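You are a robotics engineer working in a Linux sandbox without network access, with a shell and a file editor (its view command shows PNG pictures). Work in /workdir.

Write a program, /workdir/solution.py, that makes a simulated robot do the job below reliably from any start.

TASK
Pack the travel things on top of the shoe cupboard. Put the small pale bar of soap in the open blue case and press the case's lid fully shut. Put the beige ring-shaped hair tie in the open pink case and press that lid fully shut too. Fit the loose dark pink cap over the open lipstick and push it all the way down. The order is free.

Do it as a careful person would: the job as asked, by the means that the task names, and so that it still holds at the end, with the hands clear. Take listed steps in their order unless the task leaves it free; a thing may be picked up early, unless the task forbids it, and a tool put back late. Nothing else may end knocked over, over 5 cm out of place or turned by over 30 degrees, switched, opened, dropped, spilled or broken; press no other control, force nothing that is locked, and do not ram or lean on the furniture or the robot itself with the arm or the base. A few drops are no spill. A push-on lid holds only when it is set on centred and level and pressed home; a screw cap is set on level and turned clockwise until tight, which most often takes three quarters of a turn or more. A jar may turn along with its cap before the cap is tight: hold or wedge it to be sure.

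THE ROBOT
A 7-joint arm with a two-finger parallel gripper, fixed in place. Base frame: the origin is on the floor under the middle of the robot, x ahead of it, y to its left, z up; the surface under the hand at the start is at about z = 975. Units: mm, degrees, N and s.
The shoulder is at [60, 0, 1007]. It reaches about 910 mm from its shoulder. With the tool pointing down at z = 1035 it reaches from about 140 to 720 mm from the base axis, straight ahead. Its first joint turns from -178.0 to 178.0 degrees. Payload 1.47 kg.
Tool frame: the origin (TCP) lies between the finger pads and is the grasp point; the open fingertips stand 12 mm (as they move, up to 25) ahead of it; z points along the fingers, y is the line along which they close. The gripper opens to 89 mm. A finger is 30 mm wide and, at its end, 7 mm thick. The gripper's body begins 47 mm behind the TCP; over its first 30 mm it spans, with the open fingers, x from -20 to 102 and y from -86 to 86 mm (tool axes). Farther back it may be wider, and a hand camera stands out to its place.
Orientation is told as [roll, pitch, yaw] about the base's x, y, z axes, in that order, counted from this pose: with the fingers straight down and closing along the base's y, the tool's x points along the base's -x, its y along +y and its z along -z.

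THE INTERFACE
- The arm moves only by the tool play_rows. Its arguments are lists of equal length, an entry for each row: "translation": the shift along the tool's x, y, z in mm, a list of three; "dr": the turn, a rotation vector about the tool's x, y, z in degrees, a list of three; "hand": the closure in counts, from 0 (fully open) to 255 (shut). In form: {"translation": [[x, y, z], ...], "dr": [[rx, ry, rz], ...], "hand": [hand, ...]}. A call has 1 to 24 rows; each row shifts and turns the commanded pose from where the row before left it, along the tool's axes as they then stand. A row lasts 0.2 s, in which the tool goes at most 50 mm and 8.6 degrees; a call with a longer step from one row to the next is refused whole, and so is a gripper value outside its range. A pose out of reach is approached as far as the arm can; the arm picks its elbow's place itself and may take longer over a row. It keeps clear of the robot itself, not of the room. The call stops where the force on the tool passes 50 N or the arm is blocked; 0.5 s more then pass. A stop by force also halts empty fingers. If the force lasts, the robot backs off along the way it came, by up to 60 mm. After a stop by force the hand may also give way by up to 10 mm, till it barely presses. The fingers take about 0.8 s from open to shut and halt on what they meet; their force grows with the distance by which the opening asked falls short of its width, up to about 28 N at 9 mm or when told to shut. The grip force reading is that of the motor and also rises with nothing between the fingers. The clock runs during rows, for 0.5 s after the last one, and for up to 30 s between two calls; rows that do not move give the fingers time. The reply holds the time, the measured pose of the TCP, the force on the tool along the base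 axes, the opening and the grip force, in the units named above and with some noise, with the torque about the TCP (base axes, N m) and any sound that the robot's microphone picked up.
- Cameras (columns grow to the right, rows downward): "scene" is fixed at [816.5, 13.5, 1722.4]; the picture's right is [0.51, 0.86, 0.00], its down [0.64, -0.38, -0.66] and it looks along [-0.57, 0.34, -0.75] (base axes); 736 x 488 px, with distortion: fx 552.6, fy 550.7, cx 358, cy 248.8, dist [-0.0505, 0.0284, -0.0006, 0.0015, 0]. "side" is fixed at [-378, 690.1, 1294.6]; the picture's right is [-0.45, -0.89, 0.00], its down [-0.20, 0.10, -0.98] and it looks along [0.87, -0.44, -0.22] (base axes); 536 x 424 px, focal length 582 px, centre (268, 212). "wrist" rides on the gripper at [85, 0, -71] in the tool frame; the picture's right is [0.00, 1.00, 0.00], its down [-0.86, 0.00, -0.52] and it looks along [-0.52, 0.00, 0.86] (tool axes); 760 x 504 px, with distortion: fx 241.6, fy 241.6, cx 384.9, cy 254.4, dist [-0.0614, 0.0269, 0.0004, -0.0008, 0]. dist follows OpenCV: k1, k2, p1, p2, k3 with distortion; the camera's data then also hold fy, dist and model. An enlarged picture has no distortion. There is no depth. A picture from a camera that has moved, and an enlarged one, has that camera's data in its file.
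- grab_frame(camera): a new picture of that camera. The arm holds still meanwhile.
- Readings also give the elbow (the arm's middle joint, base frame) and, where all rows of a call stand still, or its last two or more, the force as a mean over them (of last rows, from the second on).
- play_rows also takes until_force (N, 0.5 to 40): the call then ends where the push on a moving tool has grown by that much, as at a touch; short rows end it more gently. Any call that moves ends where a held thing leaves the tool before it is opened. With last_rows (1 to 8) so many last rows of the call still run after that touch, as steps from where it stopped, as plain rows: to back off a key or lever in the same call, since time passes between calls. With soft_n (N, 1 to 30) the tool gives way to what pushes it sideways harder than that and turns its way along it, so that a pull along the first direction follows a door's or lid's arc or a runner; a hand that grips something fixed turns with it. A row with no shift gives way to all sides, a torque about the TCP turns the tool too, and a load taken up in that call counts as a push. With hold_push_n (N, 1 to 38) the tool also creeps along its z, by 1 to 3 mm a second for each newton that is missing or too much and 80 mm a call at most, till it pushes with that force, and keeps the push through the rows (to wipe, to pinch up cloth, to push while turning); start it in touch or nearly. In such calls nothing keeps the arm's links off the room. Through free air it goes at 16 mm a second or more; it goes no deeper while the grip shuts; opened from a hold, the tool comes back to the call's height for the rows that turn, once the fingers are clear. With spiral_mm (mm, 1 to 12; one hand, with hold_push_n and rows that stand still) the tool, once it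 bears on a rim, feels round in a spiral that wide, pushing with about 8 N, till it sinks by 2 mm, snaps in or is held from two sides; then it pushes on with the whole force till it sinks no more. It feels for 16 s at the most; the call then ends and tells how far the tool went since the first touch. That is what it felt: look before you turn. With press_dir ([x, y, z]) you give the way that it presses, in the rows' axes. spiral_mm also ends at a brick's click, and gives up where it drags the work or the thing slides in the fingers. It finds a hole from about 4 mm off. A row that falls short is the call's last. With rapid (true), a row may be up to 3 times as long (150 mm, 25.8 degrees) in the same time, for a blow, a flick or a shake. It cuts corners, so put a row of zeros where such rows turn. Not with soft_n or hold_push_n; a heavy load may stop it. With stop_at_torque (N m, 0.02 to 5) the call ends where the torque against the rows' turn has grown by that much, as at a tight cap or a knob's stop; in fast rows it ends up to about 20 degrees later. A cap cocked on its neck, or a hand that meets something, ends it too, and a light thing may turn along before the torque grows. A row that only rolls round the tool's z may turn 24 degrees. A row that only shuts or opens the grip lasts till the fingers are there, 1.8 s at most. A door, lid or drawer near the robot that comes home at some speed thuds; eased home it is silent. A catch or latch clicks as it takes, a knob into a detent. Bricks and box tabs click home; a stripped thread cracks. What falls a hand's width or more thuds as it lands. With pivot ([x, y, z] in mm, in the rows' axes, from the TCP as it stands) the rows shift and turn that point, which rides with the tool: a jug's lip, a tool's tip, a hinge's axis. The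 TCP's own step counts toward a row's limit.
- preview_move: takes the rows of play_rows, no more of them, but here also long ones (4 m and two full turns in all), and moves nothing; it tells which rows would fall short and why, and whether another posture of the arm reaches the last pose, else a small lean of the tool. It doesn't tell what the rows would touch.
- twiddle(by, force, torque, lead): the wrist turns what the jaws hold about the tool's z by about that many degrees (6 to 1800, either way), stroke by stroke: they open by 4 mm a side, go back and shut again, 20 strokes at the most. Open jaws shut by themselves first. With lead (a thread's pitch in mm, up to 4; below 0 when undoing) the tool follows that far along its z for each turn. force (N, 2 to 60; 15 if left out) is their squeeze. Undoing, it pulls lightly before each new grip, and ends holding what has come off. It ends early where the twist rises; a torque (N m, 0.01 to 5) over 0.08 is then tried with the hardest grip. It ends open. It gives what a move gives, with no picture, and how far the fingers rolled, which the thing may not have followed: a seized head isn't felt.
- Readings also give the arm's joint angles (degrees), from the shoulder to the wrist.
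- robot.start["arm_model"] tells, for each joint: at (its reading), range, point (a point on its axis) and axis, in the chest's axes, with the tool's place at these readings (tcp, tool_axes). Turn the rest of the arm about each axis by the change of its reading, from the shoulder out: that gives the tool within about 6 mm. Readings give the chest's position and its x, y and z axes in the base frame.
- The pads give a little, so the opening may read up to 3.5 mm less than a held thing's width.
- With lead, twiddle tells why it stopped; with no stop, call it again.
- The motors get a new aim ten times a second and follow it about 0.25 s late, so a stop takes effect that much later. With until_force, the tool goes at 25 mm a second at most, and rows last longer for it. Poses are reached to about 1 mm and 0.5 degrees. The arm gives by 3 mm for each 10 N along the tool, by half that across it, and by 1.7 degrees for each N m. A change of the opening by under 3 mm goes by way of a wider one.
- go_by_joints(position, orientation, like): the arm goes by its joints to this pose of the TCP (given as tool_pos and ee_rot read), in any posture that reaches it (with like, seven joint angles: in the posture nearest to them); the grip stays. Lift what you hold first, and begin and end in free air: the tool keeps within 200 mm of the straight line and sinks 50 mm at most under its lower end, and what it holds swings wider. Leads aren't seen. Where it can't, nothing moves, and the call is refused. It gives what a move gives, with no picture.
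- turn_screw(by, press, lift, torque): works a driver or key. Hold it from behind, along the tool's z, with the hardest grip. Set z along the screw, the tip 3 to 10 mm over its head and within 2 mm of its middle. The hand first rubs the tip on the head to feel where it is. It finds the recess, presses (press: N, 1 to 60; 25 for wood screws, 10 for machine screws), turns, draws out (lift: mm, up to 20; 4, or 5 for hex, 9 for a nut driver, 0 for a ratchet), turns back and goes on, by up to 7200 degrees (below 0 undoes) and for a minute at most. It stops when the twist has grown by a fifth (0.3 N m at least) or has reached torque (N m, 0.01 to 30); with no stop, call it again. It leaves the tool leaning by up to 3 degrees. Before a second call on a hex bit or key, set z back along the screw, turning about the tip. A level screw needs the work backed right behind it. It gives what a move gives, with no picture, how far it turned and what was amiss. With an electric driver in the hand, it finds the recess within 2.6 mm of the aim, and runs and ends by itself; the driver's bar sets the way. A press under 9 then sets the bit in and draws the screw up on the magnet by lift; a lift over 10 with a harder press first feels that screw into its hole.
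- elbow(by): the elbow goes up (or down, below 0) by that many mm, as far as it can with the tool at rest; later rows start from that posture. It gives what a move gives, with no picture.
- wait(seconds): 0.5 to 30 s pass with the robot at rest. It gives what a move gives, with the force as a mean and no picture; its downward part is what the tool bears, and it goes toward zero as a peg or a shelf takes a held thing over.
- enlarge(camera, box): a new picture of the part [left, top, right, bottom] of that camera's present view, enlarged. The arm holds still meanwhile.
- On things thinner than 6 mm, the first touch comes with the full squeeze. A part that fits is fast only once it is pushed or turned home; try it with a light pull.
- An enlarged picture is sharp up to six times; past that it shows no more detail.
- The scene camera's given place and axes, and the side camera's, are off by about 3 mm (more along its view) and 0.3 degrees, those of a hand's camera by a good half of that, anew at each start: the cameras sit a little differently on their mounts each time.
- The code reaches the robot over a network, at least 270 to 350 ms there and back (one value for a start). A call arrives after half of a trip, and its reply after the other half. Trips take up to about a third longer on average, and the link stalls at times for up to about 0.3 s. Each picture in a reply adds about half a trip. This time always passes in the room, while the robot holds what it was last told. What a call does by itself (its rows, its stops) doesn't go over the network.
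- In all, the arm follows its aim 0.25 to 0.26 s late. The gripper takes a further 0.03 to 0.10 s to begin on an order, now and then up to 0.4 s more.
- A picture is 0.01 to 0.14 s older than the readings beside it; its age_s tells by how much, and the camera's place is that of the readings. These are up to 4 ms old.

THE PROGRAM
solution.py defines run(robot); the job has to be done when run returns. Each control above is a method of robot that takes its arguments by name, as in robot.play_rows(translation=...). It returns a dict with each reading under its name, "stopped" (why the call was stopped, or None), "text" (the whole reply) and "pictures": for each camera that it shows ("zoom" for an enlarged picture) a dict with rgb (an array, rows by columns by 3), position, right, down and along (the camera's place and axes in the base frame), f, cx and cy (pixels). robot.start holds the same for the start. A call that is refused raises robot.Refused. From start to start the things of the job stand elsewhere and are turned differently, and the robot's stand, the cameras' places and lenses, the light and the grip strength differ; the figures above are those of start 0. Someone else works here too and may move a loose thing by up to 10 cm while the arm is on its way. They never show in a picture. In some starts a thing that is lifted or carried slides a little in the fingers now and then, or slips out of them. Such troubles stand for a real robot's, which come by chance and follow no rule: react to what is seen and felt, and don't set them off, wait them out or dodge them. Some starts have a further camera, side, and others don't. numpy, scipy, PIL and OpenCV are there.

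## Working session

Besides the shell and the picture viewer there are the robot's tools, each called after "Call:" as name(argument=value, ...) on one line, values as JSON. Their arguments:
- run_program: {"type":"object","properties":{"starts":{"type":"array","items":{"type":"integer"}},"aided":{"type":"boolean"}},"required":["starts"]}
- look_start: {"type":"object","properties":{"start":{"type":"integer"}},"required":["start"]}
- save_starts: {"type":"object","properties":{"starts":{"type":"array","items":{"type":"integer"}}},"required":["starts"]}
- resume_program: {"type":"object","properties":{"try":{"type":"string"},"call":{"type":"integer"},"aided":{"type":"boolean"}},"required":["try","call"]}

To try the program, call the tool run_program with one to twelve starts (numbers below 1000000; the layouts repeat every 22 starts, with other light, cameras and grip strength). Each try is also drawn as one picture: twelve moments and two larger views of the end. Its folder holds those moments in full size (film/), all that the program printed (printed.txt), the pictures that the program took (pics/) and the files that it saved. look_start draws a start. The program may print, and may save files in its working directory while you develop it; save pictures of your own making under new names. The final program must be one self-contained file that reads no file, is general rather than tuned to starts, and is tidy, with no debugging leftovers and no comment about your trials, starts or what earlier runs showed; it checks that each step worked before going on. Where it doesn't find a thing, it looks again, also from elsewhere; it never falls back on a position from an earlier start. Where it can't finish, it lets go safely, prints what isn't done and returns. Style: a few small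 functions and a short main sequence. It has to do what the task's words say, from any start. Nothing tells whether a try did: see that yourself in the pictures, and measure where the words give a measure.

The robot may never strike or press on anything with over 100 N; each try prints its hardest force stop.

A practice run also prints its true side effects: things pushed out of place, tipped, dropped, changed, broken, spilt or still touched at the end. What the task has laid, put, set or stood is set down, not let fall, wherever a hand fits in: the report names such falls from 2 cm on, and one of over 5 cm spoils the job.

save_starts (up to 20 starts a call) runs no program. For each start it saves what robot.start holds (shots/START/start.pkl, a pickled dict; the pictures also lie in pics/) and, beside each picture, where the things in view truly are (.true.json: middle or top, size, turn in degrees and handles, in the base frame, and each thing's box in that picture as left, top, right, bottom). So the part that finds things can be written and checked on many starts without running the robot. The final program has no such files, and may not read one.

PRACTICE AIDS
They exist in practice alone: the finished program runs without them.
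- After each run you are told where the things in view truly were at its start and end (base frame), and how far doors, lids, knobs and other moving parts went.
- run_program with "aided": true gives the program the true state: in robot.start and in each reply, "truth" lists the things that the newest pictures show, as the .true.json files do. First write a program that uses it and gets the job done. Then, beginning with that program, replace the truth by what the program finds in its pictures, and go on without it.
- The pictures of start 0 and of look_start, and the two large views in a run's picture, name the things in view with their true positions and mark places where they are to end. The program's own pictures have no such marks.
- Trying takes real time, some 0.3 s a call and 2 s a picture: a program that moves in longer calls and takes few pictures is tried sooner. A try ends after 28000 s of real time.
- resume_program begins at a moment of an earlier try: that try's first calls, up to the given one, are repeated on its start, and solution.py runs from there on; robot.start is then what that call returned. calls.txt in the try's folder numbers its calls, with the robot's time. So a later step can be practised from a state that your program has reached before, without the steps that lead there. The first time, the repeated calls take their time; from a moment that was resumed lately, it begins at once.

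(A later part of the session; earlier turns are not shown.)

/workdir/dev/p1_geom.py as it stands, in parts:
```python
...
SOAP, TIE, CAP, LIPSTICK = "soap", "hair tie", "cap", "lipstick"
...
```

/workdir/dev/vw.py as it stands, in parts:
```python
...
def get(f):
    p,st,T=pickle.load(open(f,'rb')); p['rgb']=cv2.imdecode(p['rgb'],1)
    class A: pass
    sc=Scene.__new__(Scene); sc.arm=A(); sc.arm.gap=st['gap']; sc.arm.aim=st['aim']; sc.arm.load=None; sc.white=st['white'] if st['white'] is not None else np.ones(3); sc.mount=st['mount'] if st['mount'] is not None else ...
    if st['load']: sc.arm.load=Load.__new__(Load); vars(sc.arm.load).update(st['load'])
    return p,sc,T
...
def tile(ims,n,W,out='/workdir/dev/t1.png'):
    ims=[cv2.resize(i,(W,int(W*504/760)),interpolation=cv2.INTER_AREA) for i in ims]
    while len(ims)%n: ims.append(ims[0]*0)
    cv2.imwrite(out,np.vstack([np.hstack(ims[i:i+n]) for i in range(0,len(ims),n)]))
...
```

```bash
cd /workdir; cat dev/p6_job.py dev/dbg.py dev/vw.py dev/lg.sh
```

```text
# ---------------------------------------------------------------- choosing how the hand comes in
AMPLE = 13.0                             # room beyond this is worth nothing
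PITCHES = range(-25, 26, 5)
HEADINGS = np.arange(0, 360, 10.0)
HOSTS = {SOAP: BLUE, TIE: PINK, CAP: LIPSTICK}
FLOOR = 3.0                              # height of a case's floor
SEAT, RIM, CLEAR = 29.5, 44.0, 73.0      # heights of the cap's mouth: home, on the sleeve's rim, over the tip
HOLDS = {SOAP: (10, 5), TIE: (3, 0.5), CAP: (30, 17)}    # heights of the contact and of the pads' lowest corner


def choose(scene, options, room, rise):
    """The best of some (penalty, pose, ...), by the room each leaves; the hand must be able to rise straight."""
    turning = lambda pose: abs(pose[3] - azimuth(pose)) / 200 + 2.5 * (abs(pose[3] - scene.arm.aim[3]) > 8)
    options = [(penalty + turning(pose), pose, *rest) for penalty, pose, *rest in options
               if abs(pose[3] - azimuth(pose)) <= 165 and stretch(shifted(pose, rise * UP)) <= 640]
    best, worth = None, -np.inf
    for penalty, *option in sorted(options, key=lambda option: option[0]):
        if AMPLE - penalty <= worth:
            break
        space = room(*option)
        if space >= scene.least_room and min(space, AMPLE) - penalty > worth:
            best, worth = option, min(space, AMPLE) - penalty
    return best


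def grip_pose(name, place, heading, pitch, width):
    contact, lowest = HOLDS[name]
    slant = np.radians(pitch)
    height = lowest + fingertip(width - 3) * np.cos(slant) + 14 * abs(np.sin(slant))
    aside = np.clip(0.6 * pitch, -7, 7) * (name == TIE) - (height - contact) * np.tan(slant)
    return hand_pose(place[:3] + height * UP + aside * unit(heading), heading, pitch)


def plan_lay(scene, load):
    """Where the hand sets its load down in its case, or the cap on the lipstick: (pose,)."""
    host, in_case = HOSTS[load.name], load.name != CAP
    place, points = scene.place(host), scene.obstacles(load.name, host)
    walls = scene.edges(host) if in_case else points[:0]
    foot = place[:3] + (FLOOR if in_case else SEAT) * UP
    options = [(0.4 * abs(pitch - load.pitch) + in_case * abs(wrap(turn)) / 120, load.pose_for(foot, place[3] + turn, pitch))
               for turn in HEADINGS for pitch in PITCHES if abs(pitch - load.pitch) <= 15 * in_case]

    def room(pose):
        way = scene.column(pose)
        return min(scene.clearance(way, load.width + 4, points, load), nearest(way, load.width + 4, walls, load) + 4)

    return choose(scene, options, room, 44)


def plan_grip(scene, name):
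    """Where the hand takes a thing so that it can also set it down: (pose, pitch, width between the pads)."""
    place, points, layable = scene.place(name), scene.obstacles(name), {}
    if name == SOAP:
        ways = [(place[3] + turn, 53, 0) for turn in (90, 270)] + [(place[3] + turn, 32, 4) for turn in (0, 180)]
    else:
        ways = [(heading, 45 if name == TIE else 21, 0) for heading in HEADINGS]
    options = [(penalty + abs(pitch) * (0.5 if name == TIE else 0.25), grip_pose(name, place, heading, pitch, width),
                pitch, width) for heading, width, penalty in ways for pitch in PITCHES]

    def room(pose, pitch, width):
        space = scene.clearance(scene.column(pose), width + 16, points)
        if space >= scene.least_room and (pitch, width) not in layable:
            layable[pitch, width] = plan_lay(scene, Load(name, place, pose, pitch, width))
        return space if layable.get((pitch, width)) else -1

    return choose(scene, options, room, 30 if name == CAP else 15)


def lid_arc(case, heading):
    """The way of the shut fingers from behind the open lid, over its arc, to just above the shut lid."""
    front = unit(case[3])
    hinge = case[:3] + HINGE[0] * front + HINGE[2] * UP
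    edges = [hinge + 58 * (np.cos(angle) * front + np.sin(angle) * UP) for angle in np.radians(np.linspace(118, 14, 9))]
    return [within_reach(hand_pose(edge - 15 * front + fingertip(0) * UP, heading)) for edge in edges]


def plan_lid(scene, name):
    """Where the fingers come down behind a lid: (pose, the arc from there)."""
    case, points = scene.place(name), scene.obstacles(name)
    arcs = [(turn, lid_arc(case, case[3] + turn)) for turn in range(0, 360, 15)]
    options = [(3 * abs(np.sin(np.radians(turn))), arc[0], arc) for turn, arc in arcs]
    room = lambda start, arc: scene.clearance([*scene.column(start), *arc, shifted(arc[-1], -14 * UP)], 0, points)
    return choose(scene, options, room, -30)


def approach(scene, name, plan):
    """Hover over a planned pose until a fresh look at the thing bears the plan out; return the plan."""
    confirmed = False
    for _ in range(5):
        chosen = plan()
        if not chosen:
            raise Setback(f"there is no room for the hand at the {name}")
        scene.travel(chosen[0])
        if confirmed:
            return chosen
        confirmed = scene.look(name)
    raise Setback(f"the {name} does not stay where it was seen")


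def lower(scene, pose, beyond, force):
    """Come down to a pose, and feel on beyond it. Return how far above the pose the hand stopped."""
    arm = scene.arm
    way = [step for step in scene.column(pose)[::-1] if pose[2] + 10 < step[2] < arm.aim[2]]
    if not arm.move(*way, shifted(pose, 8 * UP), until_force=4):
        arm.move(shifted(pose, -beyond * UP), step=2, until_force=force)
    return arm.reading["tool_pos"][2] - pose[2]


# ---------------------------------------------------------------- the steps

def pick(scene, name):
    arm = scene.arm
    pose, pitch, width = approach(scene, name, lambda: plan_grip(scene, name))
    arm.fingers(width + 18)
    if lower(scene, pose, 0, 3) > 3.5:
        raise Setback(f"the fingers met something above the {name}")
    arm.fingers(width - 14)
    if abs(arm.gap + 1.5 - width) > 4.5:
        arm.let_go()
        raise Setback(f"the fingers missed the {name}")
    pose, place = arm.measured(), scene.place(name).copy()
    closing = tool_axes(pose)[:, 1]
    place[:2] += closing[:2] * ((pose[:3] - place[:3]) @ closing)
    arm.load = Load(name, place, pose, pitch, width)


def release(scene):
    """Open the fingers, note where the load now is, and lift the hand clear."""
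    arm, load = scene.arm, scene.arm.load
    pose = arm.measured()
    scene.places[load.name] = np.array([*carried(load.place[:3], load.pose, pose),
                                        load.place[3] + pose[3] - load.pose[3], 0])
    arm.let_go()
    arm.go(*scene.column(arm.aim), step=20)


def put_in(scene, case):
    load = scene.arm.load
    pose, = approach(scene, case, lambda: plan_lay(scene, load))
    if lower(scene, pose, 8, 2) > 15:
        raise Setback(f"the {load.name} did not reach the floor of the {case}")
    release(scene)


def lies_in(scene, name, case):
    if name not in scene.places:
        return False
    offset = (scene.places[name] - scene.place(case))[:3]
    return abs(offset @ unit(scene.place(case)[3])) < 22 and abs(offset @ unit(scene.place(case)[3] + 90)) < 38


def check_inside(scene, name, case):
    """Look into the case from its front."""
    place = scene.place(case)
    heading = azimuth(place) + np.clip(wrap(place[3] - azimuth(place)), -160, 160)
    scene.travel(scene.off_the_wall(raised(hand_pose(place[:3] - 30 * unit(heading), heading), scene.hover())))
    scene.look(name)
    if not lies_in(scene, name, case):
        raise Setback(f"the {name} is not in the {case}")
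    scene.stowed.add(name)


def press(arm, depth, force):
    """Press straight down till the force is reached, and ease off. Return the height reached."""
    arm.move(shifted(arm.aim, -depth * UP), step=1.5, until_force=force)
    height = arm.reading["tool_pos"][2]
    arm.move(shifted(arm.aim, 5 * UP), step=5)
    return height


def shut_lid(scene, case):
    arm = scene.arm
    arm.fingers(0)
    start, arc = approach(scene, case, lambda: plan_lid(scene, case))
    if lower(scene, start, 0, 3) > 4:
        raise Setback(f"the fingers met something behind the lid of the {case}")
    arm.heard = ""
    arm.go(*arc[1:], step=5, until_force=12)
    height = press(arm, 24, 10) - fingertip(0) - TOP
    scene.places[case][4] = 0
    arm.go(*scene.column(arm.aim))
    if "click" not in arm.heard and height > 41.5:
        raise Setback(f"the lid of the {case} did not click shut")


def pack(scene, name, case):
    if name not in scene.stowed:
        if not scene.arm.load and not lies_in(scene, name, case):
            pick(scene, name)
        if scene.arm.load:
            put_in(scene, case)
        check_inside(scene, name, case)
    shut_lid(scene, case)


def cap_offset(scene):
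    """From the held cap's axis to the lipstick's, both measured in one enlarged picture."""
    arm, lipstick = scene.arm, scene.place(LIPSTICK)
    middle = scene.view(scene.picture()).project(lipstick[:3] + (CLEAR + 5) * UP)
    picture = arm.robot.enlarge(camera="wrist", box=np.rint([*(middle - [111, 74]), *(middle + [111, 74])]).astype(int).tolist())
    picture = picture["pictures"]["zoom"]
    scene.look_at_load(picture)
    sleeve, score = fit("sleeve", np.tile(lipstick, (60, 1)), [3, 3, 0, 0, 0], [scene.view(picture)], 0.2)
    if score < 0.15:
        raise Setback("the lipstick is not under the cap")
    scene.places[LIPSTICK] = sleeve
    mouth = carried(arm.load.place[:3], arm.load.pose, scene.pose_at(picture))
    return (sleeve[:3] - mouth) * [1, 1, 0]


def steer(arm, pose):
    """Go to a pose near by, and make up for what the arm falls short."""
    for _ in range(3):
        arm.go(shifted(arm.aim, pose[:3] - arm.reading["tool_pos"]), step=5, rest=2, until_force=4)
        if np.linalg.norm((pose[:3] - arm.reading["tool_pos"])[:2]) < 0.3:
            break


def cap_lipstick(scene):
    arm = scene.arm
    if not arm.load:
        pick(scene, CAP)
    home, = approach(scene, LIPSTICK, lambda: plan_lay(scene, arm.load))
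    if lower(scene, shifted(home, (CLEAR - SEAT) * UP), 0, 2) > 3:
        raise Setback("the cap met something above the lipstick")
    for _ in range(3):
        offset = cap_offset(scene)
        home[:2] = (arm.measured()[:3] + offset)[:2]
        steer(arm, shifted(home, (CLEAR - SEAT) * UP))
        if np.linalg.norm(offset) < 1.5:
            break
    arm.heard = ""
    tries = [np.zeros(3), *(0.7 * unit(home[3] + np.array([0, 180, 90, 270]))), *(1.3 * unit(home[3] + np.arange(0, 360, 45)))]
    for nudge in tries:
        steer(arm, shifted(home, nudge + (RIM - SEAT + 3) * UP))
        arm.move(shifted(arm.aim, -12 * UP), step=1.5, until_force=2)
        if arm.reading["tool_pos"][2] < home[2] + RIM - SEAT - 4:
            break
    else:
        raise Setback("the cap does not go over the sleeve")
    arm.move(shifted(arm.aim, -22 * UP), step=1.5, until_force=14)
    arm.move(shifted(arm.aim, 1 * UP), rest=2)
    scene.stowed.add(CAP)
    release(scene)
    if "snap" not in arm.heard:
        raise Setback("no snap")


def recover(scene):
    scene.arm.go(*scene.column(scene.arm.aim))
    scene.survey()


def run(robot):
    scene = Scene(Arm(robot))
    todo = {"the soap in the shut blue case": lambda: pack(scene, SOAP, BLUE),
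            "the hair tie in the shut pink case": lambda: pack(scene, TIE, PINK),
            "the cap on the lipstick": lambda: cap_lipstick(scene)}
    for scene.least_room in (8, 4):
        for goal, step in list(todo.items()):
            for attempt in range(2):
                try:
                    step()
                    del todo[goal]
                    break
                except Setback as setback:
                    print(f"{goal}: {setback}")
                    if CAP in scene.stowed and "cap" in goal:
                        del todo[goal]
                        break
                    recover(scene)
                    if not scene.arm.load:
                        break
            if scene.arm.load:
                print("stuck with load")
                return
    scene.arm.go(*scene.way_out())
    for goal in todo:
        print("not done:", goal)

# ======== practice harness
import pickle, time, traceback
_LOG = []; _S = {'T': {}, 'n': 0, 't': 0.0, 'pic': 0}
_NM = {'guest soap': SOAP, 'hair tie': TIE, 'lipstick cap': CAP, 'lipstick': LIPSTICK}
def _log(*a): _LOG.append('%3d %6.1f ' % (_S['n'], _S['t']) + ' '.join(str(np.round(x, 1).tolist()) if isinstance(x, np.ndarray) else '%.2f' % x if isinstance(x, float) else str(x) for x in a))
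def _truth(r):
    _S['fresh'] = set()
    for t in r.get('truth') or []:
        if 'top' in t: continue
        n = _NM.get(t['name'])
        if t['name'] == 'travel soap case':
            sc = _S.get('scene'); P = sc.places if sc else {}
            n = min(CASES, key=lambda c: np.hypot(*(P[c][:2] - t['centre'][:2]))) if all(c in P for c in CASES) else None
        if n:
            new = np.array([*t['centre'], t['yaw'] - 90 * (n in CASES), t['tilt']], float); old = _S['T'].get(n)
            sc = _S.get('scene'); held = sc and sc.arm.load and sc.arm.load.name == n
            if old is not None and not held and (np.linalg.norm((new - old)[:3]) > 2.5 or abs(new[4] - old[4]) > 3): _log('  TRUTH', n, old, '->', new)
            _S['T'][n] = new; _S['fresh'].add(n)
_STD = ('time','tool_pos','ee_rot','ft_force','wrist_torque','finger_gap','finger_force','joint angles','elbow','chest position','chest axes',"joints allow a turn about the tool's z of",'mean force')
class _Proxy:
    def __init__(s, robot): s.r = robot; s.start = robot.start; s.Refused = robot.Refused; _truth(robot.start)
    def __getattr__(s, name):
        def call(**kw):
            r = getattr(s.r, name)(**kw); _S['n'] += 1; _S['t'] = r.get('time', _S['t'])
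            if r.get('pictures'):
                _truth(r); p = dict(list(r['pictures'].values())[0]); p['rgb'] = cv2.imencode('.png', p['rgb'])[1]; sc = _S.get('scene')
                st = sc and dict(places={k: v.copy() for k, v in sc.places.items()}, white=getattr(sc, 'white', None), mount=getattr(sc, 'mount', None), gap=sc.arm.gap, aim=sc.arm.aim, load=sc.arm.load and dict(vars(sc.arm.load)))
                pickle.dump((p, st, dict(_S['T'])), open('v%03d.pk' % _S['n'], 'wb'))
            else:
                ex = [l[:200] for l in r['text'].split('\n') if l.split(':')[0] not in _STD and not l.startswith('mean')]
                _log('    .', len(kw.get('hand', [])), {k: v for k, v in kw.items() if k not in ('translation', 'dr', 'hand')} or '', r.get('tool_pos'), 'F', r.get('ft_force'), 'g', r.get('finger_gap'), r.get('finger_force'), 'j', r['joint angles'][3], r['joint angles'][6], *(['!!'] + ex if ex else []))
            return r
        return call
def _wrap(owner, name, after=None, before=None):
    g = globals(); f = g[name] if owner is None else getattr(owner, name)
    def w(*a, **k):
        if before: before(*a, **k)
        try: r = f(*a, **k)
        except Setback as e:
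            if not getattr(e, 'seen', 0) and name not in ('plan_lay',): e.seen = 1; _log('SETBACK', name, e)
            raise
        if after: after(r, *a, **k)
        return r
    g.__setitem__(name, w) if owner is None else setattr(owner, name, w)
def _err(n, p):
    if n not in _S['T']: return ''
    t = _S['T'][n]; a = wrap(p[3] - t[3]) if n in CASES else wrap(2 * (p[3] - t[3])) / 2 if n == SOAP else 0
    return 'err %.1f %.0f%s' % (np.hypot(*(p - t)[:2]), a, '' if n in _S['fresh'] else ' (old)')
def _fitlog(r, name, seeds, spread, views, *a):
    sc = _S.get('scene'); ld = sc and sc.arm.load
    if ld and ld.name == name:
        t = _S['T'].get(name); ex = ''
        if name in _S['fresh']: ex = ('true centre', (carried(t[:3], sc.arm.aim, ld.pose) - ld.place[:3]) @ tool_axes(ld.pose), 'tilt', t[4])
        _log('  inhand', name, r[1].item(), 'shift', (r[0] - ld.place)[:3] @ tool_axes(ld.pose), *ex)
    else: _log('  fit', name, len(views), r[1].item(), r[0], _err(LIPSTICK if name == 'sleeve' else name, r[0]))
_wrap(None, 'fit', _fitlog)
_wrap(Scene, '__init__', lambda r, s, arm: (_log('top', s.top.facing, s.top.front, s.top.ends, 'mount', s.mount - CAMERA, 'white', s.white * 10, 'clutter', len(s.clutter)), pickle.dump((s.places, s.clutter, {k: v for k, v in vars(s.top).items()}), open('scene.pk', 'wb'))), lambda s, arm: _S.__setitem__('scene', s))
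_wrap(Scene, 'survey', before=lambda s: _log('SURVEY'))
_wrap(None, 'approach', lambda r, scene, name, plan: _log('plan', name, r[0], 'rel', float(r[0][3] - azimuth(r[0])), *[x for x in r[1:] if not isinstance(x, list)]))
_wrap(None, 'lower', lambda r, *a: _log('  lowered', float(r)))
for _n in [n for n in ('pick', 'put_in', 'check_inside', 'shut_lid', 'cap_lipstick', 'press_cap', 'stand_up', 'put_back', 'recover') if n in globals()]:
    _wrap(None, _n, before=lambda scene, *a, _n=_n: _log('==', _n, *a))
_wrap(None, 'cap_offset', lambda r, scene: _log('  offset', r @ tool_axes(scene.arm.aim)))
_wrap(None, 'press', lambda r, *a: _log('  pressed to', float(r)))
_run = run
def run(robot):
    t0 = time.time()
    try: _run(_Proxy(robot))
    except Exception: _log('CRASH', traceback.format_exc()); print(traceback.format_exc()[-600:])
    _log('END real %.0f' % (time.time() - t0)); open('log.txt', 'w').write('\n'.join(_LOG) + '\n')
import sys,pickle; sys.path.insert(0,'/workdir/dev')
from sol import *
def get(f):
    p,st,T=pickle.load(open(f,'rb')); p['rgb']=cv2.imdecode(p['rgb'],1)
    class A: pass
    sc=Scene.__new__(Scene); sc.arm=A(); sc.arm.gap=st['gap']; sc.arm.aim=st['aim']; sc.arm.load=None; sc.white=st['white'] if st['white'] is not None else np.ones(3); sc.mount=st['mount'] if st['mount'] is not None else CAMERA; sc.places=st['places']; sc.stowed=set()
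    if st['load']: sc.arm.load=Load.__new__(Load); vars(sc.arm.load).update(st['load'])
    return p,sc,T
def outline(im,v,c,col=(0,255,0)): cv2.polylines(im,[(cv2.convexHull(v.project(c).astype(np.float32))*16).astype(np.int32)],True,col,1,cv2.LINE_AA,4)
def tile(ims,n,W,out='/workdir/dev/t1.png'):
    ims=[cv2.resize(i,(W,int(W*504/760)),interpolation=cv2.INTER_AREA) for i in ims]
    while len(ims)%n: ims.append(ims[0]*0)
    cv2.imwrite(out,np.vstack([np.hstack(ims[i:i+n]) for i in range(0,len(ims),n)]))
if __name__=='__main__':
    ims=[]
    for f in sys.argv[3:]:
        p,sc,T=get(f); im=p['rgb'][:,:,::-1].copy(); v=sc.view(p); ld=sc.arm.load
        for n,pl in sc.places.items():
            if ld and ld.name==n: outline(im,v,ld.corners(sc.pose_at(p)),(255,255,0))
            elif np.linalg.norm(pl[:2]-v.eye[:2])<300:
                for _,c,_ in placed(n,pl): outline(im,v,c[0])
        cv2.putText(im,f[-16:-3],(4,24),0,0.8,(0,255,255),2); ims.append(im)
    tile(ims,int(sys.argv[1]),int(sys.argv[2]))
#!/bin/sh
# short log: no plain moves
grep -v -E '^ *[0-9]+ +[0-9.]+     \. [^!]*$' "$@" | cut -c1-230
```

```bash
cd /workdir; sh dev/lg.sh runs/008_start1/log.txt | tail -n 130; ls runs/008_start1 runs/008_start2
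```

```text
 20   41.0   inhand soap 0.58 shift [0.6, -0.4, 0.0] true centre [1.1, -0.0, -8.4] tilt 0.00
 20   41.0   fit blue case 1 0.42 [539.5, 162.0, 975.0, 73.0, 100.0] err 1.8 -0
 20   41.0   fit lipstick 1 0.37 [441.7, 273.8, 975.0, 314.0, 0.0] err 2.5 0
 20   41.0   fit hair tie 1 0.65 [472.3, 319.9, 975.0, 311.1, 0.0] err 1.7 0
 21   42.9 plan blue case [539.4, 160.3, 1006.5, 73.0, 0.0, 0.0] rel 54.50
 23   50.6     . 8 {'until_force': 2} [537.7, 159.8, 1007.6] F [-1.5, 0.2, 0.4] g 53.00 26.00 j 103.90 -54.10 !! stopped in row 5: the force on the tool changed by as much as was asked; the commanded pose now lies on the row's lin
 23   50.6   lowered 1.07
 25   55.4 == check_inside soap blue case
 28   58.0   TRUTH soap [542.0, 165.0, 1121.0, -18.0, 0.0] -> [538.0, 162.0, 988.0, -17.0, 0.0]
 28   58.0   fit soap 1 0.61 [535.6, 161.5, 979.1, 164.1, 0.0] err 2.5 1
 28   58.0   fit blue case 1 0.54 [539.9, 162.9, 975.0, 73.0, 100.0] err 1.1 0
 28   58.0   fit lipstick 1 0.34 [442.8, 274.0, 975.0, 159.9, 0.0] err 1.5 0
 28   58.0 == shut_lid blue case
 32   64.9   fit blue case 1 0.56 [539.8, 163.3, 975.0, 73.4, 100.0] err 1.2 0
 33   66.6 plan blue case [518.1, 90.2, 1089.2, 73.4, 0.0, 0.0] rel 62.29
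 35   70.9   lowered 0.59
 37   80.3     . 16 {'until_force': 10} [540.9, 169.5, 1040.2] F [-0.9, 0.0, 2.2] g 0.10 20.40 j 97.50 -54.00 !! heard: click stopped in row 15: the force on the tool changed by as much as was asked; the commanded pose now lies on
 38   81.3   pressed to 1040.20
 39   83.1 == pick hair tie
 42   87.1   fit hair tie 1 0.66 [472.8, 320.0, 975.0, 161.4, 0.0] err 1.2 0
 42   87.1   fit blue case 1 0.41 [540.9, 160.9, 975.0, 71.5, 0.0] err 3.1 -1
 42   87.1   fit pink case 1 0.34 [317.4, 356.6, 975.0, 128.1, 100.0] err 0.9 179
 42   87.1   fit cap 1 0.72 [521.8, 424.0, 975.0, 158.0, 0.0] err 1.2 0
 43   89.6 plan hair tie [472.8, 320.0, 999.2, 70.0, 0.0, 0.0] rel 32.22 0 45
 46   99.7   lowered 0.43
 48  104.0 SETBACK pick the fingers missed the hair tie
 48  104.0 == recover
 49  105.9 SURVEY
 58  116.5   fit blue case 3 0.36 [540.5, 162.2, 975.0, 71.7, 0.0] err 1.8 -1
 58  116.5   fit pink case 3 0.35 [317.9, 357.5, 975.0, 309.8, 100.0] err 1.5 1
 58  116.5   fit cap 3 0.61 [521.9, 424.6, 975.0, 272.1, 0.0] err 1.3 0
 58  116.5   fit lipstick 3 0.30 [522.1, 424.5, 975.0, 290.0, 0.0] err 170.4 0
 58  116.5   fit hair tie 3 0.46 [471.2, 321.3, 975.0, 96.5, 0.0] err 0.8 0
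 58  116.5 == cap_lipstick
 58  116.5 == pick cap
 58  116.5 SETBACK approach there is no room for the hand at the cap
 58  116.5 == recover
 58  116.5 SURVEY
 68  132.5   fit blue case 3 0.30 [540.7, 162.0, 975.0, 71.2, 0.0] err 2.0 -2
 68  132.5   fit pink case 3 0.32 [319.0, 356.7, 975.0, 308.5, 100.0] err 1.2 -0
 68  132.5   fit cap 3 0.61 [522.0, 424.4, 975.0, 20.8, 0.0] err 1.1 0
 68  132.5   fit lipstick 3 0.30 [522.2, 424.1, 975.0, 295.0, 0.0] err 170.2 0
 68  132.5   fit hair tie 3 0.46 [471.3, 321.1, 975.0, 113.5, 0.0] err 0.7 0
 68  132.5 == pick hair tie
 71  140.9   fit hair tie 1 0.58 [471.1, 320.6, 975.0, 322.9, 0.0] err 1.0 0
 71  140.9   fit blue case 1 0.43 [539.9, 162.1, 975.0, 73.3, 0.0] err 2.2 0
 71  140.9   fit pink case 1 0.33 [318.7, 357.2, 975.0, 307.9, 100.0] err 1.4 -1
 71  140.9   fit cap 1 0.71 [521.6, 424.2, 975.0, 296.8, 0.0] err 1.4 0
 71  140.9   fit lipstick 1 0.37 [520.9, 427.3, 975.0, 301.9, 0.0] err 172.4 0
 72  144.1 plan hair tie [471.1, 320.6, 999.2, 40.0, 0.0, 0.0] rel 2.05 0 45
 75  153.8   lowered -1.57
 76  156.0 == put_in pink case
 79  162.1   inhand hair tie 0.49 shift [0.1, 1.8, 0.0] true centre [1.0, 0.4, -3.0] tilt 5.00
 79  162.1   fit pink case 1 0.43 [317.7, 358.5, 975.0, 307.8, 100.0] err 2.5 -1
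 79  162.1   fit cap 1 0.54 [521.3, 425.0, 975.0, 156.6, 0.0] err 2.0 0
 79  162.1   fit lipstick 1 0.22 [521.0, 424.6, 975.0, 256.1, 0.0] err 170.1 0
 80  164.7 plan pink case [321.0, 357.1, 1003.0, -52.2, -3.1, 3.9] rel -106.00
 82  172.7     . 8 {'until_force': 2} [321.6, 357.4, 1004.6] F [-0.2, -1.1, -0.8] g 39.50 23.40 j 119.10 100.90 !! stopped in row 6: the force on the tool changed by as much as was asked; the commanded pose now lies on the row's l
 82  172.7   lowered 1.64
 84  177.5 == check_inside hair tie pink case
 87  180.0   TRUTH hair tie [319.0, 358.0, 1117.0, -142.0, 5.0] -> [321.0, 359.0, 982.0, -138.0, 0.0]
 87  180.0   fit hair tie 1 0.59 [320.7, 359.6, 980.6, 242.1, 0.0] err 0.7 0
 87  180.0   fit pink case 1 0.40 [317.7, 360.0, 975.0, 308.3, 100.0] err 3.3 0
 87  180.0   fit cap 1 0.57 [521.3, 425.2, 975.0, 236.3, 0.0] err 2.0 0
 87  180.0   fit lipstick 1 0.28 [531.0, 431.4, 975.0, 239.2, 0.0] err 180.8 0
 87  180.0 == shut_lid pink case
 91  187.1   fit pink case 1 0.42 [317.3, 359.9, 975.0, 308.0, 100.0] err 3.3 -0
 92  188.8 plan pink case [270.4, 419.9, 1089.2, -52.0, 0.0, -0.0] rel -115.40
 94  193.0   lowered 0.59
 96  202.5     . 16 {'until_force': 10} [322.6, 354.8, 1040.5] F [-0.4, 0.0, 0.6] g 0.00 19.10 j 113.70 104.10 !! heard: click stopped in row 15: the force on the tool changed by as much as was asked; the commanded pose now lies o
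 97  203.5   pressed to 1040.50
 98  205.3 == cap_lipstick
 98  205.3 == pick cap
101  211.0   fit cap 1 0.52 [521.8, 424.3, 975.0, 369.3, 0.0] err 1.2 0
101  211.0   fit lipstick 1 0.26 [517.9, 422.1, 975.0, -22.9, 0.0] err 166.4 0
104  214.3   fit cap 1 0.51 [522.4, 424.3, 975.0, 270.2, 0.0] err 0.7 0
104  214.3   fit lipstick 1 0.27 [519.8, 422.8, 975.0, 36.1, 0.0] err 167.9 0
105  216.4 plan cap [521.4, 423.7, 1018.1, 30.0, 4.3, 2.5] rel -12.56 5 21
108  224.2   lowered -0.83
112  229.2   inhand cap 0.60 shift [-0.5, -0.4, -0.0] true centre [2.9, 0.3, -20.7] tilt 0.00
112  229.2   fit lipstick 1 0.00 [408.6, 490.0, 975.0, 11.3, 0.0] err 219.9 0
112  229.2 SURVEY
122  241.8   fit blue case 3 0.31 [540.7, 162.2, 975.0, 72.0, 0.0] err 1.8 -1
122  241.8   fit pink case 3 0.14 [318.1, 360.5, 975.0, 319.5, 0.0] err 4.0 11
122  241.8   fit lipstick 3 0.17 [444.9, 271.3, 975.0, 237.4, 0.0] err 1.9 0
124  246.8     . 10  [479.1, 352.1, 1222.5] F [0.5, -0.7, -0.1] g 20.30 25.70 j 23.40 -4.40 !! out of reach, approached as far as the arm can: row 4 (row 4: the arm is stretched; short by 10.0 mm and 0.0 degrees)
127  249.4     . 2  [477.8, 353.2, 1222.1] F [0.1, 0.0, 0.5] g 20.30 25.90 j 25.20 -4.30 !! out of reach, approached as far as the arm can: row 1 (row 1: the arm is stretched; short by 30.0 mm and 4.0 degrees)
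130  252.2     . 4  [479.5, 352.3, 1222.0] F [0.8, -0.2, -0.5] g 20.30 26.20 j 25.20 -4.50 !! out of reach, approached as far as the arm can: row 1 (row 1: the arm is stretched; short by 36.0 mm and 2.0 degrees)
132  253.3   fit pink case 3 0.19 [335.1, 371.4, 975.0, 275.8, 0.0] err 20.8 -32
132  253.3   fit lipstick 3 0.34 [439.9, 270.5, 975.0, 284.0, 0.0] err 4.8 0
135  258.4   inhand cap 0.59 shift [-0.6, 0.7, -0.0] true centre [2.0, 0.3, -20.9] tilt 0.00
135  258.4   fit lipstick 1 0.34 [443.5, 272.5, 975.0, 213.4, 0.0] err 0.7 0
135  258.4   fit blue case 1 0.43 [540.1, 163.1, 975.0, 71.5, 0.0] err 1.3 -1 (old)
136  260.2 plan lipstick [442.2, 271.9, 1046.6, 43.4, 3.6, 3.4] rel 8.01
138  263.0   lowered 0.06
141  264.3   inhand cap 0.64 shift [0.2, -0.6, 0.0] true centre [3.1, -0.1, -21.6] tilt 0.00
141  264.3   fit sleeve 1 0.10 [442.2, 272.2, 975.0, 213.4, 0.0] err 1.9 0
141  264.3 SETBACK cap_offset the lipstick is not under the cap
141  264.3 == recover
142  267.3 SURVEY
152  279.1   fit blue case 3 0.33 [540.9, 162.2, 975.0, 72.6, 0.0] err 1.8 -0 (old)
152  279.1   fit pink case 3 0.17 [340.7, 360.7, 975.0, 227.3, 100.0] err 21.1 -81 (old)
152  279.1   fit lipstick 3 0.18 [443.9, 270.6, 975.0, 331.6, 0.0] err 2.4 0
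154  283.9     . 10  [473.6, 363.8, 1225.4] F [0.0, 0.5, -0.1] g 20.30 25.70 j 21.50 -4.20 !! out of reach, approached as far as the arm can: row 5 (row 5: the arm is stretched; short by 38.0 mm and 2.0 degrees)
157  286.6     . 2  [473.5, 364.6, 1224.4] F [-0.6, 0.2, 0.3] g 20.30 26.50 j 21.50 -4.10 !! out of reach, approached as far as the arm can: row 1 (row 1: the arm is stretched; short by 24.0 mm and 4.0 degrees)
160  289.7     . 4  [475.0, 362.2, 1223.6] F [0.0, 0.3, 0.1] g 20.30 26.10 j 21.50 -4.30 !! out of reach, approached as far as the arm can: row 1 (row 1: the arm is stretched; short by 39.0 mm and 2.0 degrees)
162  290.9   fit pink case 3 0.24 [342.3, 367.9, 975.0, 130.2, 100.0] err 24.8 -178 (old)
162  290.9 == cap_lipstick
165  295.4   inhand cap 0.57 shift [-2.0, 0.2, -0.2] true centre [2.9, 0.2, -23.3] tilt 0.00
165  295.4   fit lipstick 1 0.29 [443.8, 272.1, 975.0, 258.5, 0.0] err 0.9 0
165  295.4   fit blue case 1 0.40 [540.1, 163.4, 975.0, 253.3, 0.0] err 1.1 -180
165  295.4   fit pink case 1 0.18 [346.2, 358.4, 975.0, 229.6, 100.0] err 26.2 -78
166  297.6 plan lipstick [444.2, 272.4, 1046.6, 38.5, 3.9, 3.1] rel 3.16
168  302.0   lowered 0.06
171  303.2   inhand cap 0.63 shift [0.7, 0.1, 0.1] true centre [5.1, 0.3, -22.5] tilt 0.00
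171  303.2   fit sleeve 1 0.15 [441.8, 272.1, 975.0, 258.5, 0.0] err 2.3 0
171  303.2   offset [-2.4, 0.6, -0.2]
177  309.9   inhand cap 0.63 shift [-0.3, -0.3, -0.0] true centre [4.1, 0.2, -22.7] tilt 0.00
177  309.9   fit sleeve 1 0.13 [442.2, 272.3, 975.0, 258.5, 0.0] err 2.0 0
177  309.9 SETBACK cap_offset the lipstick is not under the cap
177  309.9 == recover
178  312.9 SURVEY
188  324.5   fit blue case 3 0.36 [540.3, 162.4, 975.0, 74.1, 0.0] err 1.7 1
188  324.5   fit pink case 3 0.16 [340.2, 360.7, 975.0, 227.1, 100.0] err 20.6 -81
188  324.5   fit lipstick 3 0.19 [441.9, 271.1, 975.0, 26.8, 0.0] err 2.9 0
190  329.7     . 10  [493.2, 337.9, 1224.3] F [0.7, 0.0, -1.2] g 20.30 25.50 j 18.40 -8.70 !! out of reach, approached as far as the arm can: row 4 (row 4: the arm is stretched; short by 29.0 mm and 1.0 degrees)
193  333.2     . 2  [492.3, 339.8, 1223.8] F [0.3, 0.2, 0.1] g 20.30 26.20 j 21.60 -8.60 !! out of reach, approached as far as the arm can: row 1 (row 1: the arm is stretched; short by 39.0 mm and 4.0 degrees)
196  336.0     . 4  [493.4, 339.1, 1223.7] F [0.5, 0.4, -0.7] g 20.30 26.00 j 19.50 -8.70 !! out of reach, approached as far as the arm can: row 1 (row 1: the arm is stretched; short by 32.0 mm and 2.0 degrees)
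198  337.2   fit pink case 3 0.22 [326.5, 357.7, 975.0, 122.9, 100.0] err 6.5 175
198  337.2 END real 617
runs/008_start1:
calls.txt
film
film.png
log.txt
pics
printed.txt
scene.pk
solution.py
v003.pk
v006.pk
v009.pk
v012.pk
v020.pk
v028.pk
v032.pk
v042.pk
v052.pk
v055.pk
v058.pk
v062.pk
v065.pk
v068.pk
v071.pk
v079.pk
v087.pk
v091.pk
v101.pk
v104.pk
v112.pk
v116.pk
v119.pk
v122.pk
v126.pk
v129.pk
v132.pk
v135.pk
v140.pk
v141.pk
v146.pk
v149.pk
v152.pk
v156.pk
v159.pk
v162.pk
v165.pk
v170.pk
v171.pk
v176.pk
v177.pk
v182.pk
v185.pk
v188.pk
v192.pk
v195.pk
v198.pk

runs/008_start2:
calls.txt
film
film.png
log.txt
pics
printed.txt
scene.pk
solution.py
v003.pk
v006.pk
v009.pk
v012.pk
v021.pk
v024.pk
v027.pk
v030.pk
v041.pk
v044.pk
v047.pk
v050.pk
v058.pk
v063.pk
v064.pk
v069.pk
v072.pk
v075.pk
```

```bash
cd /workdir; sh dev/lg.sh runs/008_start2/log.txt | tail -n 90; cat dev/plan1.py
```

```text
 47   86.5   fit hair tie 3 0.71 [436.1, 302.2, 975.0, 202.1, 0.0] err 1.1 0
 47   86.5 == cap_lipstick
 47   86.5 == pick cap
 50   94.7   fit cap 1 0.48 [421.0, 436.6, 975.0, 160.6, 0.0] err 0.6 0
 50   94.7   fit pink case 1 0.32 [250.8, 295.7, 975.0, 55.3, 100.0] err 0.4 -1
 50   94.7   fit lipstick 1 0.50 [332.7, 317.3, 975.0, 245.9, 0.0] err 2.4 0
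 50   94.7   fit hair tie 1 0.61 [435.4, 304.3, 975.0, 138.8, 0.0] err 2.3 0
 51   96.8 plan cap [421.0, 436.6, 1017.0, 100.0, -0.0, 0.0] rel 49.58 0 21
 54  106.0   lowered -0.40
 58  112.5   inhand cap 0.64 shift [-2.9, -0.3, 0.0] true centre [-1.0, 0.1, -21.0] tilt 0.00
 58  112.5   fit lipstick 1 0.35 [332.8, 317.9, 975.0, 254.0, 0.0] err 3.0 0
 58  112.5   fit pink case 1 0.45 [250.6, 296.1, 975.0, 56.0, 100.0] err 0.4 0
 58  112.5   fit hair tie 1 0.78 [435.0, 302.6, 975.0, 318.5, 0.0] err 0.6 0
 59  114.7 plan lipstick [332.9, 320.9, 1046.0, 94.0, -0.0, 0.0] rel 44.41
 61  119.0   lowered 1.10
 64  120.3   inhand cap 0.63 shift [0.3, 0.7, 0.0] true centre [2.1, 0.8, -20.9] tilt 0.00
 64  120.3   fit sleeve 1 0.04 [332.9, 315.1, 975.0, 254.0, 0.0] err 0.9 0
 64  120.3 SETBACK cap_offset the lipstick is not under the cap
 64  120.3 == recover
 65  123.4 SURVEY
 75  135.3   fit blue case 3 0.40 [490.3, 105.5, 975.0, 123.7, 100.0] err 1.4 -0
 75  135.3   fit pink case 3 0.36 [252.0, 297.2, 975.0, 57.6, 100.0] err 1.6 2
 75  135.3   fit lipstick 3 0.35 [334.4, 315.1, 975.0, 111.7, 0.0] err 2.4 0
 75  135.3   fit soap 3 0.65 [658.3, 192.2, 975.0, 29.9, 0.0] err 1.4 2
 75  135.3   fit hair tie 3 0.72 [436.2, 302.3, 975.0, 122.7, 0.0] err 1.2 0
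 75  135.3 == cap_lipstick
 76  141.1     . 9  [336.0, 315.8, 1140.5] F [-0.4, 0.4, 0.1] g 9.90 0.80 j 98.90 2.80 !! heard: thud
 76  141.1 SETBACK approach the cap slipped out of the fingers
 76  141.1 == recover
 76  141.1 SURVEY
 77  142.2     . 5  [334.1, 317.7, 1141.1] F [-0.6, 1.3, 0.2] g 7.50 0.10 j 98.80 2.70 !! stopped in row 1: the held thing left the tool; the commanded pose is now the measured one
 77  142.2 SETBACK survey the arm was stopped: stopped in row 1: the held thing left the tool; the commanded pose is now the measured one
 77  142.2 CRASH Traceback (most recent call last):
  File "solution.py", line 833, in run
    step()
    ~~~~^^
  File "solution.py", line 828, in <lambda>
    "the cap on the lipstick": lambda: cap_lipstick(scene)}
                                       ~~~~~~~~~~~~^^^^^^^
  File "solution.py", line 888, in w
    try: r = f(*a, **k)
             ~^^^^^^^^^
  File "solution.py", line 793, in cap_lipstick
    home, = approach(scene, LIPSTICK, lambda: plan_lay(scene, arm.load))
            ~~~~~~~~^^^^^^^^^^^^^^^^^^^^^^^^^^^^^^^^^^^^^^^^^^^^^^^^^^^^
  File "solution.py", line 888, in w
    try: r = f(*a, **k)
             ~^^^^^^^^^
  File "solution.py", line 663, in approach
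    scene.travel(chosen[0])
    ~~~~~~~~~~~~^^^^^^^^^^^
  File "solution.py", line 566, in travel
    self.arm.go(*self.way_out(), self.off_the_wall(over), over)
    ~~~~~~~~~~~^^^^^^^^^^^^^^^^^^^^^^^^^^^^^^^^^^^^^^^^^^^^^^^^
  File "solution.py", line 365, in go
    if self.move(*goals, **options):
       ~~~~~~~~~^^^^^^^^^^^^^^^^^^^
  File "solution.py", line 358, in move
    raise Setback(f"the {name} slipped out of the fingers")
<run_path>.Setback: the cap slipped out of the fingers

During handling of the above exception, another exception occurred:

Traceback (most recent call last):
  File "solution.py", line 918, in run
    try: _run(_Proxy(robot))
         ~~~~^^^^^^^^^^^^^^^
  File "solution.py", line 841, in run
    recover(scene)
    ~~~~~~~^^^^^^^
  File "solution.py", line 888, in w
    try: r = f(*a, **k)
             ~^^^^^^^^^
  File "solution.py", line 821, in recover
    scene.survey()
    ~~~~~~~~~~~~^^
  File "solution.py", line 888, in w
    try: r = f(*a, **k)
             ~^^^^^^^^^
  File "solution.py", line 479, in survey
    views = [self.view(picture) for picture in self.sweep(depth, lean)]
                                               ~~~~~~~~~~^^^^^^^^^^^^^
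  File "solution.py", line 443, in sweep
    self.arm.go(raised(hand_pose(point, top.facing, lean), 1225))
    ~~~~~~~~~~~^^^^^^^^^^^^^^^^^^^^^^^^^^^^^^^^^^^^^^^^^^^^^^^^^^
  File "solution.py", line 366, in go
    raise Setback(f"the arm was stopped: {self.reading['stopped']}")
<run_path>.Setback: the arm was stopped: stopped in row 1: the held thing left the tool; the commanded pose is now the measured one

 77  142.2 END real 283
import sys,json,glob,time,pickle; sys.path.insert(0,'/workdir/dev')
from sol import *
from ev1 import tplaces
class A: load=None; aim=np.array([300,300,1200,45,0,0.])
u,v=unit(45.),unit(-45.)
for s in (map(int,sys.argv[1:]) if sys.argv[1:] else range(22)):
    T={}
    for f in glob.glob(f'/workdir/shots/{s}/pics/*.true.json')+glob.glob(f'/workdir/shots/{s+22}/pics/*.true.json'):
        for t in json.load(open(f))['things']:
            if 'top' not in t and 'lid' not in t['name']: T[t['name'],round(t['centre'][0]/30) if 'case' in t['name'] or 'shoe' in t['name'] else 0]=t
    T=list(T.values()) 
    if 1<=s<=12: T=pickle.load(open(f'/workdir/runs/007_start{s}/truth.pk','rb'))+[t for t in T if 'shoe' in t['name']]
    sc=Scene.__new__(Scene); sc.arm=A(); sc.places=tplaces(T); sc.stowed=set(); sc.least_room=8
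    if len(sc.places)<6: print(s,'incomplete'); continue
    st=pickle.load(open(f'/workdir/shots/{s}/start.pkl','rb'))['pictures']; sc.top=Top([View(st[k],white_point([st[k]])) for k in('scene','wrist')])
    sc.clutter=np.vstack([np.zeros((0,3))]+[ring(250,99,45,h)@Rotation.from_euler('z',t['yaw'],degrees=True).as_matrix().T+[*t['centre'][:2],TOP] for t in T if 'shoe' in t['name'] for h in(20,45,70)])
    o=f'{s:2d}'; t0=time.time()
    if sys.argv[1:]: print('back',sc.top.back+42,'end',sc.top.ends[1]+42,{n[:4]:(round(p[:3]@u),round(p[:3]@v),round(wrap(p[3]-45)),round(azimuth(p)-45)) for n,p in sc.places.items()})
    def rel(p): return '%4.0f'%(p[3]-azimuth(p))
    for n,c in [(SOAP,BLUE),(TIE,PINK),(CAP,None)]:
      try:
        pose,pitch,w=plan_grip(sc,n,capping_pitches(sc) if n==CAP else PITCHES); o+=f' | {n[:4]} {rel(pose)} p{pitch} w{w} c{sc.clearance(sc.column(pose),w+16,sc.obstacles(n)):.0f}'
        ld=Load(n,sc.places[n],pose,pitch,w); sc.arm.load=ld
        q,=plan_lay(sc,ld,sc.places[c][:3]+3*UP,sc.places[c][3]+HEADINGS,[p for p in PITCHES if abs(p-pitch)<=15],c) if c else plan_capping(sc,ld)
        o+=f' > {wrap(q[3]-sc.places[c][3]) if c else q[3]-azimuth(q):.0f} p{q[4:]@unit(q[3])[:2]:.0f} c{sc.clearance(sc.column(q),w+4,sc.obstacles(n,*([] if c else [LIPSTICK])),ld):.0f}'
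        sc.arm.load=None; sc.stowed.add(n)
        if c: st_,arc=plan_lid(sc,c); o+=f' lid {wrap(st_[3]-sc.places[c][3]):.0f} c{sc.clearance([*arc,shifted(arc[-1],-14*UP)],0,sc.obstacles(c)):.0f}'; sc.places[c][4]=0
      except Setback as e: o+=f' {n} FAIL'; sc.arm.load=None
    print(o,'%.1fs'%(time.time()-t0))
    if sys.argv[1:]:
        for c in CASES: sc.places[c][4]=100
        sc.stowed=set()
        if s==17:
            for t in range(0,360,60):
                arc=lid_arc(sc.places[BLUE],sc.places[BLUE][3]+t); W=[*sc.column(arc[0]),*arc]; print(t,arc[0].round(),stretch(arc[0]),nearest(W,0,sc.obstacles(BLUE)),sc.clearance(W,0,sc.obstacles(BLUE)),{n:round(nearest(W,0,sc.edges(n))) for n in sc.places})
        if s==13:
            pose,pitch,w=plan_grip(sc,SOAP,PITCHES); ld=Load(SOAP,sc.places[SOAP],pose,pitch,w)
            for h in (0,180):
              for p in (-10,-20):
                q=ld.pose_for(sc.places[BLUE][:3]+3*UP,sc.places[BLUE][3]+h,p); W=sc.column(q); print(h,p,q.round(),stretch(q),sc.clearance(W,57,sc.clutter,ld),{n:round(nearest(W,57,sc.edges(n),ld)) for n in sc.places})
```

```bash
cd /workdir; cat dev/ev1.py | head -40; cat > dev/z1.py <<'E'
from vw import *
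ims=[]
for f in sys.argv[1:]:
    p,sc,T=get(f); im=p['rgb'][:,:,::-1].copy(); ims.append(im); print(f,im.shape,p['f'],T.get(LIPSTICK),T.get(CAP))
tile(ims,2,760)
E
cd dev; python z1.py ../runs/008_start1/v141.pk ../runs/008_start1/v177.pk ../runs/008_start2/v064.pk ../runs/008_start2/v063.pk
```

```text
import sys,glob,pickle,time
exec(open('/workdir/dev/p1_geom.py').read()+open('/workdir/dev/p2_see.py').read())
def tplaces(T):
    o={}; cases=sorted([t for t in T if 'case' in t['name']],key=lambda t:t['centre'][0]-t['centre'][1])
    for n,t in zip([PINK,BLUE],cases): o[n]=np.array([*t['centre'][:2],TOP,t['yaw']-90,100])
    for t in T:
        n={'guest soap':SOAP,'hair tie':TIE,'lipstick cap':CAP,'lipstick':LIPSTICK}.get(t['name'])
        if n: o[n]=np.array([*t['centre'][:2],TOP,t['yaw'],0])
    return o
def load(f):
    return pickle.load(open(f,'rb'))
def mkview(f,w):
    cam,r,_=load(f); R=Rotation.from_euler('xyz',r['ee_rot'],degrees=True).as_matrix()@np.diag([-1,1,-1])
    return View(cam,w,box_corners(hand_boxes(r['finger_gap'])[:11])@R.T+r['tool_pos'])
def err(n,p,t):
    a=wrap(p[3]-t[3]) if 'case' in n else wrap(2*(p[3]-t[3]))/2 if n==SOAP else 0
    return np.hypot(*(p-t)[:2]),a
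def draw(v,P):
    im=v.cam['rgb'][:,:,::-1].copy(); im[v.free==0]//=2
    for n,p in P.items():
        for c,co,k in placed(n,p): cv2.polylines(im,[(cv2.convexHull(v.project(co[0]).astype(np.float32))*16).astype(np.int32)],True,(0,255,0),1,cv2.LINE_AA,4)
    return im
if __name__=='__main__':
  U,V=np.meshgrid(np.arange(340,790,4.),np.arange(-300,430,4.)); cells=U.reshape(-1,1)*unit(45.)+V.reshape(-1,1)*unit(-45.)+TOP*UP
  for s in range(1,13):
    d=f'/workdir/runs/007_start{s}'; T=tplaces(load(d+'/truth.pk')); w=white_point([load(f'{d}/survey{i}.pkl')[0] for i in range(3)])
    views=[mkview(f'{d}/survey{i}.pkl',w) for i in range(3)]; t0=time.time(); o=f'{s:2d}'; P={}
    for n in THINGS:
        c=cells if n!=CAP else cells[np.linalg.norm(cells-P[LIPSTICK][:3],axis=1)>25]
        p,sc=search(n,views,c,100 if 'case' in n else 0); P[n]=p
        o+=' | %s %.2f '%(n[:4],sc)+('%.1f %.0f'%err(n,p,T[n]) if n in T else '?')
    print(o,'%.1fs'%(time.time()-t0))
    if s==4: cv2.imwrite('/workdir/dev/t1.png',np.hstack([draw(v,P) for v in views[1:]]))
../runs/008_start1/v141.pk (505, 760, 3) 806.9 [ 444.  273. 1008. -165.    0.] [ 444.  274. 1070. -136.    0.]
../runs/008_start1/v177.pk (505, 760, 3) 807.9 [ 444.  273. 1008. -165.    0.] [ 445.  272. 1071. -141.    0.]
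../runs/008_start2/v064.pk (505, 760, 3) 808.4 [ 332.  315. 1008.   87.    0.] [ 335.  318. 1070. -141.    0.]
../runs/008_start2/v063.pk (504, 760, 3) 241.6 [ 332.  315. 1008.   87.    0.] [ 335.  318. 1070. -141.    0.]
```

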